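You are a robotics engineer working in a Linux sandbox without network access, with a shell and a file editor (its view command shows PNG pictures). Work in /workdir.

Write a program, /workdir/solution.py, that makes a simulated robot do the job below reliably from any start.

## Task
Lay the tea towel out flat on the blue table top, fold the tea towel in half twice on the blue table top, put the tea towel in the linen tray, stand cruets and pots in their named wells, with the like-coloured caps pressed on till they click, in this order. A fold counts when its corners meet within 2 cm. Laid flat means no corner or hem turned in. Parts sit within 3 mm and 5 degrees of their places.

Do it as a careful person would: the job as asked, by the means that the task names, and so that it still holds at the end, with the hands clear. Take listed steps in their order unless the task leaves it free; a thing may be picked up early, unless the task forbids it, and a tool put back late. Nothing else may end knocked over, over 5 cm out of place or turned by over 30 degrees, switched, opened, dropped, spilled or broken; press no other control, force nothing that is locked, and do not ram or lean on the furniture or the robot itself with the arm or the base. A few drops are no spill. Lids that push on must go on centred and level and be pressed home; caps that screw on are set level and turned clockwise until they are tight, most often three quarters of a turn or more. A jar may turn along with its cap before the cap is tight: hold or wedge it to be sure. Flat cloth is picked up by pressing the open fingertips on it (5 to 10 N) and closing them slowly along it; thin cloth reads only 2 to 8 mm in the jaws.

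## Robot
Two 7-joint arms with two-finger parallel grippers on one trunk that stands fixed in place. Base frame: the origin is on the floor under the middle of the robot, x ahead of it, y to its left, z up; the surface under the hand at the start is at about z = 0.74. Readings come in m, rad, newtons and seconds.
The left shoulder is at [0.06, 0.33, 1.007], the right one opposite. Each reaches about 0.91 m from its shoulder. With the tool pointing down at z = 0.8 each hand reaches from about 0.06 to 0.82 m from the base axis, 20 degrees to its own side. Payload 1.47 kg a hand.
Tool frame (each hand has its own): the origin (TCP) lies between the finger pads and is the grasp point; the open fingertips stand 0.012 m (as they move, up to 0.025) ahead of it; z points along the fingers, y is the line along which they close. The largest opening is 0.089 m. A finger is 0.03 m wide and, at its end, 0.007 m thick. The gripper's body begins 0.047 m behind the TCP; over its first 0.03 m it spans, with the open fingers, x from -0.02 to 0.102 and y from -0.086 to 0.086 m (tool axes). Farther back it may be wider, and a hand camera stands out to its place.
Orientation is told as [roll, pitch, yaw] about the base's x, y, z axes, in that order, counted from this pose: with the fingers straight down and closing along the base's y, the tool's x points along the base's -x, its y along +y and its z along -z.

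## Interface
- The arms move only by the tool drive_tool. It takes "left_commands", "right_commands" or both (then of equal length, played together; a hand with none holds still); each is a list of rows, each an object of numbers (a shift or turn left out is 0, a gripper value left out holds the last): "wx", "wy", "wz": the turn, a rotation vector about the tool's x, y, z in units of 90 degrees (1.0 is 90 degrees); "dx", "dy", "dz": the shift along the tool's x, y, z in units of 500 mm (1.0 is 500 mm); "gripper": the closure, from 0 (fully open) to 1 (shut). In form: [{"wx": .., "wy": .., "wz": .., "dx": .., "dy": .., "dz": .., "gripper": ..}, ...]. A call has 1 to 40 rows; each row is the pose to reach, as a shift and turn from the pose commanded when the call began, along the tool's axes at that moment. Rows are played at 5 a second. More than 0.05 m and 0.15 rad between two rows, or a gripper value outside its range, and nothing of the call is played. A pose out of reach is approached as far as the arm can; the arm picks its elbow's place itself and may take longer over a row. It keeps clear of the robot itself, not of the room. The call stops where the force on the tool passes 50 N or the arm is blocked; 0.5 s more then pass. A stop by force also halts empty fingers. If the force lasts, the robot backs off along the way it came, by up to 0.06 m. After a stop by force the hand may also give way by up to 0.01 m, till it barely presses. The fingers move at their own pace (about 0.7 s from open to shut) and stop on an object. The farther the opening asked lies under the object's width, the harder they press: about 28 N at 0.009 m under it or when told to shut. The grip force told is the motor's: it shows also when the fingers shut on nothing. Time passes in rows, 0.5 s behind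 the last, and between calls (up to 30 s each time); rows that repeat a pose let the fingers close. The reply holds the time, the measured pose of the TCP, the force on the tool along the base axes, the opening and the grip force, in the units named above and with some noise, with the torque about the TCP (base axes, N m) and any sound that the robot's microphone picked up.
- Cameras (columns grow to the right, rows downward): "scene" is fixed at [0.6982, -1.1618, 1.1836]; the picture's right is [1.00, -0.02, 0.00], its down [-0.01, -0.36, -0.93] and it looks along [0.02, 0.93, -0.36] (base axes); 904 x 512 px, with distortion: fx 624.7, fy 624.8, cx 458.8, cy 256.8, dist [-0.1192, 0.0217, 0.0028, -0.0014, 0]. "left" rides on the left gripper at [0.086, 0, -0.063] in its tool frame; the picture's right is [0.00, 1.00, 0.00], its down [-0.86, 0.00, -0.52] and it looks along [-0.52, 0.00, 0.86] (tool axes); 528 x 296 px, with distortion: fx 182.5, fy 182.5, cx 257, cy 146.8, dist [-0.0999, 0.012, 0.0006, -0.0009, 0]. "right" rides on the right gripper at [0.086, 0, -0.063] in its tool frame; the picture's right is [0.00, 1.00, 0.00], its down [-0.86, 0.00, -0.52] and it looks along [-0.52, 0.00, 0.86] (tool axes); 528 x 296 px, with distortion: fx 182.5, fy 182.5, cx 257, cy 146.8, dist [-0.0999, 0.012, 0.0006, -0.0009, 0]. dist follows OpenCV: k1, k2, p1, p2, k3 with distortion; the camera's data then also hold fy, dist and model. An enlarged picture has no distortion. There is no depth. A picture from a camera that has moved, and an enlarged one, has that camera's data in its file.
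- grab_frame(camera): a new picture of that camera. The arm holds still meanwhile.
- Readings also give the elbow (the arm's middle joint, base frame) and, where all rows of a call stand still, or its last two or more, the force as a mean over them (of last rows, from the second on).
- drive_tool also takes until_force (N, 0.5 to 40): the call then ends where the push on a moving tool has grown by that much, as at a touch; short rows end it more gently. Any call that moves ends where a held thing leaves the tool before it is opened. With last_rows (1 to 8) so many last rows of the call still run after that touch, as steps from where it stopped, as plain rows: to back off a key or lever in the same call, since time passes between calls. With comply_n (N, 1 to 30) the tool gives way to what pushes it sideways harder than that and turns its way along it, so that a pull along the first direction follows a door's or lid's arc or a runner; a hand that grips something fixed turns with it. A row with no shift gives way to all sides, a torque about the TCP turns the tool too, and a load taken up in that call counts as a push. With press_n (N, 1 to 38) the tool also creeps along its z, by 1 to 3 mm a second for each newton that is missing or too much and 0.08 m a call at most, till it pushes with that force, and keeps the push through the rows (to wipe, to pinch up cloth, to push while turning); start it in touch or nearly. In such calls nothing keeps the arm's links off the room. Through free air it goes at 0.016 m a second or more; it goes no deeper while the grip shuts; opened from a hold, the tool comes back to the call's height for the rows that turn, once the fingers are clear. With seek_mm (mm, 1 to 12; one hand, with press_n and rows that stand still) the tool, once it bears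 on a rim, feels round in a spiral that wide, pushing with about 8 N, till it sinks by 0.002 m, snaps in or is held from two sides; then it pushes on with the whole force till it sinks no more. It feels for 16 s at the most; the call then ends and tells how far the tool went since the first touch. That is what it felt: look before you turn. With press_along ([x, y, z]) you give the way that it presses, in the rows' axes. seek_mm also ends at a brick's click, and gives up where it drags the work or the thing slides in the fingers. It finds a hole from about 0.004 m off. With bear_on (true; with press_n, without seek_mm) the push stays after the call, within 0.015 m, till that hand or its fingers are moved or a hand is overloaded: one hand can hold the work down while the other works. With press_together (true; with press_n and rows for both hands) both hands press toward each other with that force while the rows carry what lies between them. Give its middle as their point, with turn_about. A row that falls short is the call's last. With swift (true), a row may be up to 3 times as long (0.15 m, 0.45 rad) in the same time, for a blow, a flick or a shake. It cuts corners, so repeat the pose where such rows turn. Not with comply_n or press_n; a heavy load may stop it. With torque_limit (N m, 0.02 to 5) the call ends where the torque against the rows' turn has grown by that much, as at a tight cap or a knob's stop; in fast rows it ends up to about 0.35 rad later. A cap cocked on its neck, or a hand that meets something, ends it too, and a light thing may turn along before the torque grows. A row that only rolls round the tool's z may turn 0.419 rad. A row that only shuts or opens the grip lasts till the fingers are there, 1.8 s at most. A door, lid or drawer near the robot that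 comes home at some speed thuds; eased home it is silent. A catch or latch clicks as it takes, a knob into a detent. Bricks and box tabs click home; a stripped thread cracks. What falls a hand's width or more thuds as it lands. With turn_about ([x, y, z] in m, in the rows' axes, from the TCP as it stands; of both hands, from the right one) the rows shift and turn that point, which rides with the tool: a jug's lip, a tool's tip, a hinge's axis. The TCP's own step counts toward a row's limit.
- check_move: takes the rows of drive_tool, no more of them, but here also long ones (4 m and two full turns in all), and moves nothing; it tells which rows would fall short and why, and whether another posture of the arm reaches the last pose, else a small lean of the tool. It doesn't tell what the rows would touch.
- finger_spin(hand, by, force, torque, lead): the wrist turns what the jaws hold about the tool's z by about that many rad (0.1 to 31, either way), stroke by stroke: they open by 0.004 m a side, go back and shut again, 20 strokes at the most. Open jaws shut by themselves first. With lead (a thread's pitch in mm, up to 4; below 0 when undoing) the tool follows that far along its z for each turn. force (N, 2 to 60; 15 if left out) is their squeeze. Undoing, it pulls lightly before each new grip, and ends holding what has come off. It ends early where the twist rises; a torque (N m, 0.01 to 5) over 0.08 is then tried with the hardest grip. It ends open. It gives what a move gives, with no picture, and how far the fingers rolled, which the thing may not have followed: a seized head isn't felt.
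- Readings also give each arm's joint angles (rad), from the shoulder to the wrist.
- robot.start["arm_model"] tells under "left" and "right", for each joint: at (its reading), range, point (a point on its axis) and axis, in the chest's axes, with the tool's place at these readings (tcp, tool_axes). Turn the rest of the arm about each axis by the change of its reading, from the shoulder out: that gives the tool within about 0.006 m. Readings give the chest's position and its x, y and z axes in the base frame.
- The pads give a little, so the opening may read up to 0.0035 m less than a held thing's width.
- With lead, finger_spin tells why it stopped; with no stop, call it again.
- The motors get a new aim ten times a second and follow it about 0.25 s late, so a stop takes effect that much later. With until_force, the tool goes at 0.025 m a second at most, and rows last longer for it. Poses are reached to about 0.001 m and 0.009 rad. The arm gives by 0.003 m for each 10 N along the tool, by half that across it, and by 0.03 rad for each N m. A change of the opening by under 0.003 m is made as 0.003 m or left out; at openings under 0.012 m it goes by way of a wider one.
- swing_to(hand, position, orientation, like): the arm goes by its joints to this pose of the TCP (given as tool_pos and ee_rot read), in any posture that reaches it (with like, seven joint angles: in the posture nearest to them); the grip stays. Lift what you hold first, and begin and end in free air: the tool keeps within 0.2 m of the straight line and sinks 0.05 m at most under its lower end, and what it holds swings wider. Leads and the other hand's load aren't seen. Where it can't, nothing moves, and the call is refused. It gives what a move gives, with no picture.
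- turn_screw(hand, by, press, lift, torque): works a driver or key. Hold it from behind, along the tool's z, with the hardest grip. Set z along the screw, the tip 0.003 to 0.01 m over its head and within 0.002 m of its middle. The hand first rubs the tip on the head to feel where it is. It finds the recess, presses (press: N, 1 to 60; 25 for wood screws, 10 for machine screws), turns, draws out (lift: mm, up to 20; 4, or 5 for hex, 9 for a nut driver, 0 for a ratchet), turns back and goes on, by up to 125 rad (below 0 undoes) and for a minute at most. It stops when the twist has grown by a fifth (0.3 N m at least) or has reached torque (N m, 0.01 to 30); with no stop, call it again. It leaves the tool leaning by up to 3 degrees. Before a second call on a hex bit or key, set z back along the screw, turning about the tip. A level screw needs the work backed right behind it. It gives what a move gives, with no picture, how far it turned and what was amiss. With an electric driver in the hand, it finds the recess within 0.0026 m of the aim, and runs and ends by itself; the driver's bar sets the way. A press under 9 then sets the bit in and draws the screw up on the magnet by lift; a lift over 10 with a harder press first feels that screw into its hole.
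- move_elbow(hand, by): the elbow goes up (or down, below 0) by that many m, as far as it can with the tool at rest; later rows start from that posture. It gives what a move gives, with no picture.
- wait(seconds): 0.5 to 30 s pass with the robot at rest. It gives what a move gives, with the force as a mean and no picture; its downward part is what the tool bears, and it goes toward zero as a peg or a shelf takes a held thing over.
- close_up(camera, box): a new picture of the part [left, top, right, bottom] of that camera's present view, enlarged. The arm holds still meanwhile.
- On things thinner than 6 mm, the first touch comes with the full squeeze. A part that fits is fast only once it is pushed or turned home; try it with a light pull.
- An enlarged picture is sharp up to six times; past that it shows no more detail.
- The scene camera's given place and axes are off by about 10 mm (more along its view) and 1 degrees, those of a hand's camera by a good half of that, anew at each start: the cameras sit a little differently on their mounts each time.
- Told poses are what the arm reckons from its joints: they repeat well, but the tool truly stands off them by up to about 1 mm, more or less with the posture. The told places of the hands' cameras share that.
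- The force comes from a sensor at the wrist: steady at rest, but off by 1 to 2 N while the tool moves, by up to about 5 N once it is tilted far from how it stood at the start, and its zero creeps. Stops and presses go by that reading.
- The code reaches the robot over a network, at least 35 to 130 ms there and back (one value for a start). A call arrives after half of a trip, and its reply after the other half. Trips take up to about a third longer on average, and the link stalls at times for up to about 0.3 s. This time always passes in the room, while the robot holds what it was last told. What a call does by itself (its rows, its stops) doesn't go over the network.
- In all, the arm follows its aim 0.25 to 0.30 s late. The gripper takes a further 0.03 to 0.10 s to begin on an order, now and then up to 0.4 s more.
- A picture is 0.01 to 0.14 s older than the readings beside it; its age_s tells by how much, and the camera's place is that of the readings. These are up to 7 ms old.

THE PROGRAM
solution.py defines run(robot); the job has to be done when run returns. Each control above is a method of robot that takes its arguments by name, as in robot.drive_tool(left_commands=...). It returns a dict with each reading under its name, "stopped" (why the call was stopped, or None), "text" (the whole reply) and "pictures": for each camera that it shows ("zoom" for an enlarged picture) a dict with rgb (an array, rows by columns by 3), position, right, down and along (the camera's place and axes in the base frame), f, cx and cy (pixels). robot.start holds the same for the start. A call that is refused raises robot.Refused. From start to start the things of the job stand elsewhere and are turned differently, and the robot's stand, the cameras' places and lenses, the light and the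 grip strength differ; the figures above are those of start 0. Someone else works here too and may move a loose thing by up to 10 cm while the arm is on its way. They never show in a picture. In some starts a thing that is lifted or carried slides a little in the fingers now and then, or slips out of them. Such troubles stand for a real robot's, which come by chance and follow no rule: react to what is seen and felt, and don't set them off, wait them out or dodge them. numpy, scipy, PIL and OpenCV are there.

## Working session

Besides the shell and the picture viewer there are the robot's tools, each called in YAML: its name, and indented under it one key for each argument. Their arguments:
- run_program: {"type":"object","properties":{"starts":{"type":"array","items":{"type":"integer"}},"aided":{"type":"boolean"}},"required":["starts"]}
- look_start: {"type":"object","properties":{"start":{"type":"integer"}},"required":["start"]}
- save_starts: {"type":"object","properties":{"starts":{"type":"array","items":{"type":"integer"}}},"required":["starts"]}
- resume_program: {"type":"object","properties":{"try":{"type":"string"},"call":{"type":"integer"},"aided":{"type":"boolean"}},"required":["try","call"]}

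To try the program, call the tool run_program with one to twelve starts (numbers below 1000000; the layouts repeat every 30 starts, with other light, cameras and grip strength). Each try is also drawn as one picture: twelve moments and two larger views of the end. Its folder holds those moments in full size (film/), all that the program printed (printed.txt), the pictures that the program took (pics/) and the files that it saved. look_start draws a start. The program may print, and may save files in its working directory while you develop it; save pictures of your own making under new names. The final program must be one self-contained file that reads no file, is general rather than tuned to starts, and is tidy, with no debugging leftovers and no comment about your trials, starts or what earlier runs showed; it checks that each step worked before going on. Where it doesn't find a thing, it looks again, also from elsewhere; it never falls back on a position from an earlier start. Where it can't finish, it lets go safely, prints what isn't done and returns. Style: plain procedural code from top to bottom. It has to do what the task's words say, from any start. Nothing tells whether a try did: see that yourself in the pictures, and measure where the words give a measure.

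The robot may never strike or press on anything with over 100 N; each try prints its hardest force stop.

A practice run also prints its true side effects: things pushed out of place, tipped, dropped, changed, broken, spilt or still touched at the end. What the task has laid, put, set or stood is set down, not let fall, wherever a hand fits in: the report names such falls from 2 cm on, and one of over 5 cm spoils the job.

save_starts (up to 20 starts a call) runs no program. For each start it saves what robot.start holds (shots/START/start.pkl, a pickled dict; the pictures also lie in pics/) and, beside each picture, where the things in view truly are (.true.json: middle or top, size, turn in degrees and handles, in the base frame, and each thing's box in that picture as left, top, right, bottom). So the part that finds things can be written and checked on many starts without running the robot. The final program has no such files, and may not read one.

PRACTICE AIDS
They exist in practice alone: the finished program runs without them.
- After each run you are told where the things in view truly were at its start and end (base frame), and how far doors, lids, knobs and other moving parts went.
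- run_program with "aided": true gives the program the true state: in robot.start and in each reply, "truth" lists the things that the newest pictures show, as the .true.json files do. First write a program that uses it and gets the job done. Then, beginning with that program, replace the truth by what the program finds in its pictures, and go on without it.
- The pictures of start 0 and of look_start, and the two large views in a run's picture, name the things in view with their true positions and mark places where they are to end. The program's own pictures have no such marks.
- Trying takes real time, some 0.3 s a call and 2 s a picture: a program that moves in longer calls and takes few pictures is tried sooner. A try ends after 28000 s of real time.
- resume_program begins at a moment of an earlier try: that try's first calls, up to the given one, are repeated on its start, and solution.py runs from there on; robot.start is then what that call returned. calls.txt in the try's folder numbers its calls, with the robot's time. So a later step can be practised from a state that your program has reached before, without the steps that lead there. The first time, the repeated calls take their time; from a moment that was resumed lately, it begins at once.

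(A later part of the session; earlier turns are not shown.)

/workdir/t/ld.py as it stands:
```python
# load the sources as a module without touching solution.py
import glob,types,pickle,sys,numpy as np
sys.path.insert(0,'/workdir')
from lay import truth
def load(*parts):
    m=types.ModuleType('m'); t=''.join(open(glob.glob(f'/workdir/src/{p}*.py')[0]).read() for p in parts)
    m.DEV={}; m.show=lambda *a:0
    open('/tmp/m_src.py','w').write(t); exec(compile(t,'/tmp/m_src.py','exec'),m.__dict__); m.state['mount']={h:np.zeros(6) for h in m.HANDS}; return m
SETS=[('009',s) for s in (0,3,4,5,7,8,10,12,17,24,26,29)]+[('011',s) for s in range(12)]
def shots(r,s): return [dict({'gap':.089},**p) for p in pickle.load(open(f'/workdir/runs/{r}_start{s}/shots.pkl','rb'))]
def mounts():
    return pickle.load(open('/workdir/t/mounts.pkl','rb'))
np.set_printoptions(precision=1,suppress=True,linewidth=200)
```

```bash
cd /workdir && python3 t/f2t.py 066 067 068 2>&1 | tail -50
```

```text
068 70 fr0.38 F28 | pre o-i  -10  16 -2 | gz 30 22 | land o  -24  19 35 i  -12   3 29 | aft o    4  24 11 i   -2   0 10 b    7  -2  2 | 3D 26 end 23
068 71 fr0.38 F22 | pre o-i   -2   2 -1 | gz 29 30 | land o  -24   3 34 i  -22   1 34 | aft o    1   3  6 i    8   0  3 b    0  -2  2 | 3D 8 end 10
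068 72 fr0.33 F25 | pre o-i   11  -7  0 | gz 15 25 | land o  -18  -2 22 i  -17   6 39 | aft o  -10  -3  7 i    9   4  6 b  -10  -4  2 | 3D 20 end 27
068 73 fr0.38 F28 | pre o-i   -7  -8-12 | gz 30 30 | land o  -28   5 33 i  -16  16 26 | aft o   -4   1 10 i    2   3  3 b   -1  -2  3 | 3D 9 end 13
068 76 fr0.33 F23 | pre o-i  -11   2 -5 | gz 30 23 | land o  -24   5 34 i  -16   2 25 | aft o   -6   2  8 i   -8   1  6 b    7   2  0 | 3D 13 end 13
068 79 fr0.28 F22 | pre o-i    0  -1 -5 | gz 27 31 | land o  -46  14 33 i   -8   8 33 | aft o    4   4  8 i    8   4  2 b    1  -1  2 | 3D 9 end 12
068 80 fr0.23 F28 | pre o-i   -1   1 -1 | gz 26 31 | land o  -19   8 28 i  -10   8 34 | aft o   -6   1  8 i    3   1  9 b   -2  -2  0 | 3D 9 
068 81 fr0.29 F28 | pre o-i   -6  -4 -2 | gz 28 27 | land o  -38  14 33 i  -34   8 32 | aft o   -8  -2 20 i    0   4 17 b    1  -1  2 | 3D 20 end 24
068 82 fr0.33 F28 | pre o-i    0   4 -4 | gz 26 31 | land o  -31  -2 28 i  -21  -2 33 | aft o  -16 -18  4 i   -1  -8  1 b    0  -3  1 | 3D 25 end 270
068 82 fr0.33 F28 | pre o-i    0   2 -2 | gz 25 30 | land o  -28  -4 28 i  -26  -4 33 | aft o  -16 -10  7 i   -2  -7  4 b    1   0  1 | 3D 19 end 23
068 83 fr0.33 F28 | pre o-i    1   5 -2 | gz 26 30 | land o  -20   8 29 i  -18   6 36 | aft o    0   4  6 i   10   2  4 b   -1  -3  2 | 3D 10 end 13
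068 84 fr0.38 F28 | pre o-i   -3   7  0 | gz 30 30 | land o  -22   6 32 i  -20   0 33 | aft o   -6   4  6 i    0  -4  4 b    1  -1  2 | 3D 9 end 12
```

```bash
cd /workdir && grep -n -B6 -A3 "refused" runs/068_start80/log.txt | cut -c1-330 | head -60; grep -n "swing_to" runs/068_start80/calls.txt | tail -12 | cut -c1-400
```

```text
249-245 scoop<put_in_tray t491/1438 L[234,-18,782] F[0,0,-1] g5.2/6 C[[-78,-42,28],[-73,-36,36],[-73,-44,36],[-80,-39,32]] o0.25
250-246 set_gap<scoop t492/1444 L[234,-18,782] F[0,0,-1] g5.2/6 C[[-78,-42,28],[-73,-36,36],[-73,-44,36],[-80,-39,32]] o0.25
251-GRIP [0.0052]
252-248 put_in_tray<put_towel_away t495/1477 L[340,-22,1055] F[0,0,-1] g4.9/6 E[175,370,1279] J[-43,26,109,108,-25,82,-19] C[[22,-45,302],[34,-40,308],[37,-48,306],[24,-44,307]] o0.05
253-SPLIT
254-SPLIT
255:The towel is not done: swing_to was refused (it found no way there; nothing moved).
256-250 set_gap<put_down t496/1489 R[370,-520,1120] F[0,0,0] g88.7/0 C[[22,-45,302],[34,-40,308],[37,-47,306],[24,-43,307]] o0.05
257-251 put_down<regain_towel t501/1534 L[640,-30,805] F[0,0,0] g5.2/6 C[[327,-54,53],[340,-47,56],[342,-54,58],[327,-52,57]] o0.15
258-252 set_gap<let_go t502/1543 L[640,-30,805] F[0,0,0] g50.0/0 C[[352,-53,11],[378,-51,1],[378,-60,1],[378,-49,5]] o0.18
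226:226 448.6 s swing_to
228:228 453.7 s swing_to
231:231 458.8 s swing_to
239:239 476.3 s swing_to
242:242 481.4 s swing_to
243:243 483.4 s swing_to
255:255 507.2 s swing_to
258:258 513.2 s swing_to
280:280 552.8 s swing_to
285:285 564.4 s swing_to
411:411 795.5 s swing_to
416:416 808.1 s swing_to
```

```bash
cd /workdir && cat t/mid2.py; python3 t/mid2.py 066 067 068 2>&1 | tail -40; cat t/f1t.py; python3 t/f1t.py 068
```

```text
import sys,glob,pickle,numpy as np,re
sys.path.insert(0,'t')
from ld import load
from scipy import ndimage
m=load('10','20','30','35','40'); m.print=lambda *a:0; m.mismatch=lambda:0
def C(l): return np.array(eval(re.search(r' C(\[\[.*\]\])',l).group(1)))
def phase(p,place,across):
    al=np.arange(-0.04,0.04,0.001); ac=across+np.arange(-0.02,0.02,0.002)
    pts=np.array([[m.spot(place,a,c,0.001) for c in ac] for a in al]).reshape(-1,3)
    u=m.project(p,pts); T=m.tints(p)
    r=ndimage.map_coordinates(T[...,0],u[:,::-1].T,order=1).reshape(len(al),-1).mean(1)
    z=(r-r.mean())@np.exp(2j*np.pi*al/0.04)
    centre=np.angle(z)/2/np.pi*0.04
    return centre, abs(z)/len(al)
for run in sys.argv[1:]:
  for d in sorted(glob.glob(f'runs/{run}_start*')):
    L=open(d+'/log.txt').read().split('\n')
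    st=re.search(r"^STATE (.*)",'\n'.join(L),re.M)
    if not st or not glob.glob(d+'/shots.pkl'): continue
    m.state.update(eval(st.group(1),{'array':lambda x,dtype=None:np.array(x),'np':np,'float32':np.float32}))
    shots=[p for p in pickle.load(open(d+'/shots.pkl','rb')) if p.get('tag')=='top']
    for i,l in enumerate(L):
        if not l.startswith('STAGE fold1'): continue
        fl=next(x for x in L[i:] if 'fly<pinch' in x); n=int(fl.split()[0])
        p=[p for p in shots if p['n']<n][-1]
        m.state.update(blue=p['blue'],bay=p['bay'],table=p['table'],mount=p['mount'])
        o=m.towel_outline(p,m.bay(0.24,0),0.43); yaw=p['bay'][1]
        left,right=[np.mean([m.corner_toward(o,yaw+a*m.SIDE[h])[0] for a in (45,135)],axis=0) for h in m.HANDS]
        place=(left+right)/2+0.001*m.heading(yaw), m.bearing(left-right)-90
        ph=[phase(p,place,s*0.1235) for s in (1,-1)]
        c0=C(fl); tr=next((x for x in L[i:] if 'trail<fold_by_middle' in x),None)
        if tr is None or ' C[' not in tr: continue
        c1=C(tr); c2=C(next(x for x in L[i:] if 'set_gap<pinch' in x))
        out=[]; mv=[]
        for s in (1,-1):
            ks=[k for k in np.argsort(-s*c0[:,1])[:2]]; ks.sort(key=lambda k:c0[k,0])
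            out.append(int(c1[ks[1],2]-c1[ks[0],2])); mv.append(int((c2[ks[0],0]-c0[ks[0],0])+(c2[ks[1],0]-c0[ks[1],0])))
        t=next(t for t in p['truth'] if t['name']=='tea towel'); tc=np.array(t['own_corners'])
        te=m.local(tc,place); tm=[round(1000*te[np.argsort(-s*te[:,1])[:2],0].mean(),1) for s in (1,-1)]
        mt=next(x for x in L[i:] if x.startswith('MATCH'))
        trs=[C(x) for x in L[i:i+20] if 'trail<fold_by_middle' in x and ' C[' in x]
        lat=[]
        for c in trs:
            row=[]
            for s in (1,-1):
                ks=[k for k in np.argsort(-s*c0[:,1])[:2]]; ks.sort(key=lambda k:c0[k,0]); row.append(int(c[ks[1],1]-c[ks[0],1]))
            lat.append(row)
        q=m.quad_of(o); sh=m.wrap(m.bearing(q[2]+q[3]-q[0]-q[1])-place[1])
        print(d[5:8],d[14:],'c L%5.1f R%5.1f'%(1000*ph[0][0],1000*ph[1][0]),'c-true %5.1f %5.1f'%(1000*ph[0][0]-tm[0],1000*ph[1][0]-tm[1]),'z',out,'bay %4.1f towel %4.1f shear %4.1f'%(yaw,place[1],sh),'lat',str(lat).replace(', ',','))
068 70 c L -8.9 R -3.0 c-true  -8.6  -7.3 z [4, -33] bay  0.0 towel -2.5 shear  1.7 lat [[14,22],[15,18],[24,23]]
068 70 c L  6.3 R  9.1 c-true   8.9   7.8 z [19, -1] bay  0.0 towel -1.0 shear  1.0 lat [[5,1],[5,5],[8,8]]
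068 71 c L -6.4 R -5.6 c-true  -4.9  -7.2 z [0, 1] bay  0.0 towel -1.7 shear  0.7 lat [[-1,-1],[-1,-2],[2,-1]]
068 72 c L -9.7 R -7.1 c-true  -8.4  -8.5 z [-28, 0] bay  0.0 towel -2.0 shear  0.7 lat [[-17,-14],[-17,-13],[-10,-10]]
068 73 c L  4.0 R  6.2 c-true   9.0   9.5 z [35, -6] bay  0.0 towel  0.4 shear -1.1 lat [[13,14],[15,14],[18,17]]
068 73 c L 11.4 R  5.3 c-true  11.2   8.8 z [-10, 0] bay  0.0 towel  0.1 shear -0.1 lat [[7,3],[7,4],[8,-1]]
068 76 c L -6.3 R -7.4 c-true  -6.3  -8.1 z [0, -2] bay  0.0 towel  0.4 shear  1.5 lat [[9,12],[8,13],[12,7]]
068 79 c L 15.1 R  9.0 c-true  14.6  11.3 z [1, -1] bay  0.0 towel  0.7 shear -1.7 lat [[-2,6],[0,7],[0,1]]
068 80 c L -8.4 R -5.1 c-true  -9.4  -7.5 z [0, 0] bay  0.0 towel -1.0 shear  1.2 lat [[-3,-2],[-3,0],[1,-2]]
068 81 c L -6.9 R -4.9 c-true  -7.1  -6.0 z [5, -31] bay  0.0 towel -1.0 shear  0.8 lat [[16,22],[16,19],[24,20]]
068 81 c L -7.6 R -8.8 c-true  -7.4  -8.4 z [-8, -1] bay  0.0 towel -1.8 shear -0.5 lat [[7,5],[8,5],[5,1]]
068 82 c L  9.4 R  8.6 c-true  12.2   3.6 z [3, 1] bay  0.0 towel -3.4 shear -0.4 lat [[-1,4],[1,4],[0,1]]
068 82 c L  8.9 R  7.3 c-true  11.7   1.8 z [2, -1] bay  0.0 towel -4.2 shear -1.1 lat [[1,6],[2,6],[0,-1]]
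068 83 c L -8.7 R -5.0 c-true  -7.5  -4.1 z [1, 2] bay  0.0 towel -1.0 shear  1.1 lat [[-4,-1],[-3,-4],[-1,-2]]
068 84 c L -7.2 R -8.1 c-true  -6.2 -11.5 z [1, 0] bay  0.0 towel -1.8 shear  0.5 lat [[-14,1],[-12,0],[2,1]]
import sys,re,glob,numpy as np
for run in sys.argv[1:]:
  for d in sorted(glob.glob(f'runs/{run}_start*')):
    L=open(d+'/log.txt').read().split('\n')
    for i,l in enumerate(L):
        if not l.startswith('STAGE fold1'): continue
        blk=[]
        for x in L[i+1:]:
            blk.append(x)
            if x.startswith(('MATCH','The towel','Beginning')): break
        fit=[x for x in L[i-4:i] if x.startswith('LOOK')]
        print(d[5:8],d[14:],[x for x in blk if x.startswith('GRIP')][:1],re.findall(r'g[\d.]+/(\d+)',next(x for x in blk if 'set_gap<pinch' in x)),[x for x in blk if x.startswith('FIT')][:1],blk[-1][:40].replace(', ',','))
068 70 ['GRIP [0.0024, 0.0024]'] ['12', '10'] ['FIT [239. 326.] [239. 248. 320. 341.] [ 7. 14.  4.  1.] [-11.  13.]'] MATCH [[-27,23],[5,24]] max 341
068 70 ['GRIP [0.0036, 0.0024]'] ['6', '11'] ['FIT [238. 320.] [239. 241. 320. 325.] [7. 4. 2. 5.] [-5.  6.]'] MATCH [[-17,-9],[-2,-8]] max 326
068 71 ['GRIP [0.0025, 0.0025]'] ['21', '22'] ['FIT [236. 313.] [240. 240. 312. 319.] [6. 5. 5. 2.] [-7.  3.]'] MATCH [[2,-1],[2,2]] max 319
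068 72 ['GRIP [0.0024, 0.0024]'] ['25', '24'] ['FIT [235. 319.] [235. 239. 319. 327.] [10.  7.  2.  7.] [-7.  5.]'] MATCH [[4,-10],[-9,-10]] max 326
068 73 ['GRIP [0.0024, 0.0024]'] ['28', '12'] ['FIT [239. 322.] [251. 239. 317. 332.] [10.  7.  1.  7.] [-8.  9.]'] MATCH [[-35,-18],[1,-17]] max 332
068 73 ['GRIP [0.0024, 0.0024]'] ['28', '9'] ['FIT [235. 313.] [237. 237. 312. 317.] [7. 9. 5. 8.] [-8.  1.]'] MATCH [[-2,1],[7,-7]] max 316
068 76 ['GRIP [0.0023, 0.0023]'] ['22', '22'] ['FIT [236. 319.] [240. 240. 315. 326.] [6. 6. 4. 3.] [-5.  4.]'] MATCH [[3,13],[-2,7]] max 325
068 79 ['GRIP [0.0029, 0.0023]'] ['8', '17'] ['FIT [234. 312.] [241. 236. 312. 316.] [7. 7. 4. 5.] [-6.  3.]'] MATCH [[-1,-2],[1,0]] max 317
068 80 ['GRIP [0.0029, 0.002]'] ['10', '28'] ['FIT [236. 316.] [239. 239. 316. 319.] [5. 6. 4. 2.] [-5.  2.]'] MATCH [[2,-2],[1,1]] max 318
068 81 ['GRIP [0.0023, 0.0023]'] ['21', '12'] ['FIT [238. 322.] [240. 253. 315. 334.] [ 7. 12.  7.  0.] [-11.  12.]'] MATCH [[-30,20],[6,24]] max 335
068 81 ['GRIP [0.0023, 0.0023]'] ['28', '22'] ['FIT [237. 314.] [239. 238. 309. 320.] [9. 2. 5. 4.] [-7.  2.]'] MATCH [[-3,5],[1,1]] max 318
068 82 ['GRIP [0.0025, 0.0025]'] ['29', '18'] ['FIT [235. 314.] [240. 239. 312. 318.] [4. 8. 4. 3.] [-6.  4.]'] MATCH [[-3,-1],[-4,0]] max 317
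068 82 ['GRIP [0.0025, 0.0025]'] ['24', '28'] ['FIT [235. 313.] [240. 240. 312. 317.] [5. 6. 3. 3.] [-6.  3.]'] MATCH [[0,1],[-2,0]] max 316
068 83 ['GRIP [0.0024, 0.0024]'] ['28', '21'] ['FIT [239. 315.] [243. 241. 317. 320.] [3. 4. 3. 1.] [-4.  4.]'] MATCH [[4,-2],[4,-1]] max 319
068 84 ['GRIP [0.0022, 0.0022]'] ['28', '19'] ['FIT [235. 313.] [238. 239. 313. 317.] [6. 6. 5. 4.] [-7.  2.]'] MATCH [[1,1],[8,2]] max 319
```

```bash
cd /workdir && grep -E "^(STAGE|The towel is not|FIT|LOOK|span|Stopped)" runs/068_start85/log.txt | cut -c1-200; ls runs/068_start85/o*.png | tr '\n' ' '; cat t/crop.py; cat t/flatq.py
```

```text
STAGE flatten
The towel is not done: stopped in row 28 (right hand): the held thing left the tool; the commanded pose is now the measured one.
STAGE flatten
span 0.3655908698225144 [0.0064, 0.0017]
span 0.5788215776728508 [0.002, 0.0017]
span 0.5497063157246183 [0.0025, 0.0011]
span 0.22290528049600414 [0.0025, 0.002]
LOOK [[471, -155], [466, 153], [-3, 145], [8, -168]] 0.98
FIT [464. 312.] [469. 471. 316. 315.] [10. 18. 13.  6.] [-15.   0.]
The towel is not done: a corner of the towel is turned in.
STAGE flatten
span 0.4918700195538738 [0.0011, 0.0028]
span 0.6137582145082756 [0.0011, 0.0011]
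span 0.5228586631284879 [0.0025, 0.0025]
span 0.5557109873027974 [0.0025, 0.0025]
span 0.5516040286538183 [0.002, 0.0025]
span 0.2101385574736287 [0.0025, 0.0025]
LOOK [[25, 205], [-3, -110], [467, -140], [457, 142]] 0.95
FIT [458. 310.] [450. 471. 309. 317.] [15. 13. 11. 25.] [-18.   4.]
The towel is not done: the towel does not lie flat.
STAGE flatten
span 0.4918917640120368 [0.0025, 0.0025]
span 0.5857664575536728 [0.002, 0.0025]
span 0.5410209176659344 [0.0025, 0.002]
span 0.21300404114644272 [0.0025, 0.002]
LOOK [[470, -165], [467, 143], [-3, 134], [22, -155]] 0.98
FIT [464. 309.] [472. 465. 312. 314.] [12. 22. 13.  9.] [-17.   2.]
The towel is not done: a corner of the towel is turned in.
Stopped: late.
runs/068_start85/o050.png runs/068_start85/o066.png runs/068_start85/o079.png runs/068_start85/o082.png runs/068_start85/o128.png runs/068_start85/o156.png runs/068_start85/o175.png runs/068_start85/o181.png runs/068_start85/o183.png runs/068_start85/o229.png runs/068_start85/o242.png runs/068_start85/o264.png runs/068_start85/o286.png runs/068_start85/o305.png runs/068_start85/o311.png runs/068_start85/o314.png runs/068_start85/o360.png runs/068_start85/o388.png runs/068_start85/o407.png import sys,pickle,numpy as np,cv2,re
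sys.path.insert(0,'t')
from ld import load
m=load('10','20','30','35','40'); m.print=lambda *a:0
ims=[]
for spec in sys.argv[1:]:
    run,s,k=spec.split(':'); d=f'runs/{run}_start{s}'
    for p in pickle.load(open(d+'/shots.pkl','rb')):
        if p.get('tag')!='top': continue
        t=next(t for t in p['truth'] if t['name']=='tea towel')
        if t['lies_open']<0.8: continue
        m.state.update(mount=p['mount'])
        c=np.array(t['own_corners'][int(k)]); u=m.project(p,c).astype(int)
        im=cv2.copyMakeBorder(p['rgb'][...,::-1].copy(),80,80,80,80,0)[u[1]+30:u[1]+130,u[0]+30:u[0]+130]
        im=cv2.resize(im,None,fx=3.8,fy=3.8,interpolation=cv2.INTER_CUBIC); cv2.circle(im,(190,190),3,(0,255,0),1)
        cv2.putText(im,'%s n%d z%d'%(s,p['n'],1000*(c[2]-.74)),(4,20),0,.7,(0,255,255),2); ims.append(im)
cv2.imwrite('v.png',np.hstack(ims))
import sys,glob,pickle,numpy as np,re,builtins
sys.path.insert(0,'t')
from ld import load
m=load('10','20','30','35','40'); m.print=lambda *a:0; m.mismatch=lambda:0
rows=[]
for f in sorted(sum((glob.glob(f'runs/{r}*/shots.pkl') for r in sys.argv[1:]),[])):
    log=open(f.replace('shots.pkl','log.txt')).read()
    st=re.search(r"^STATE (.*)",log,re.M)
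    if not st: continue
    S=eval(st.group(1),{'array':lambda x,dtype=None:np.array(x),'np':np,'float32':np.float32}); m.state.update(S)
    for p in pickle.load(open(f,'rb')):
        if p.get('tag')!='top': continue
        t=next(t for t in p['truth'] if t['name']=='tea towel')
        if t['lies_open']<0.8: continue
        m.state.update(blue=p['blue'],bay=p['bay'],table=p['table'],mount=p['mount'])
        try: o=m.towel_outline(p,m.bay(0.24,0),0.43); q=m.quad_of(o)
        except Exception as e: print(f,e); continue
        c=np.array(t['own_corners']); place,size=m.place_of(q)
        gaps=np.linalg.norm(o[:,None]-m.rectangle(place[0],(m.TOWEL_LENGTH,m.TOWEL_WIDTH),place[1]),axis=-1).min(axis=0)
        qg=np.linalg.norm(o[:,None]-q,axis=-1).min(axis=0)
        fl=[m.corner_toward(o,place[1]+a)[2] for a in (135,-135,-45,45)]
        tc=np.array([c[np.argmin(np.linalg.norm(c[:,:2]-k,axis=1))] for k in q])
        td=np.linalg.norm(tc[:,:2]-q,axis=1); dev=np.abs(m.clear_of(o,place,(m.TOWEL_LENGTH,m.TOWEL_WIDTH))).max()
        I=lambda x:np.round(np.array(x)*1000).astype(int)
        rows.append((gaps.max(),f[5:16],p['n'],'gaps',I(gaps),'dev',I(dev),'quad',I(qg),'flaw',np.round(fl,1),'true',I(td),'z',I(tc[:,2]-.74),t['lies_open']))
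for r in sorted(rows,key=lambda r:r[0]):
    if r[0]<0.04: print(*r[1:])
```

```bash
cd /workdir && python3 t/crop.py 068:85:0 068:85:3 && cp v.png v1.png && python3 -c "
import cv2
a=cv2.imread('v1.png'); w=a.shape[1]//2
import numpy as np
cv2.imwrite('v.png',np.vstack([a[:,:w],a[:,w:]]))"
```

```text
(no output)
```

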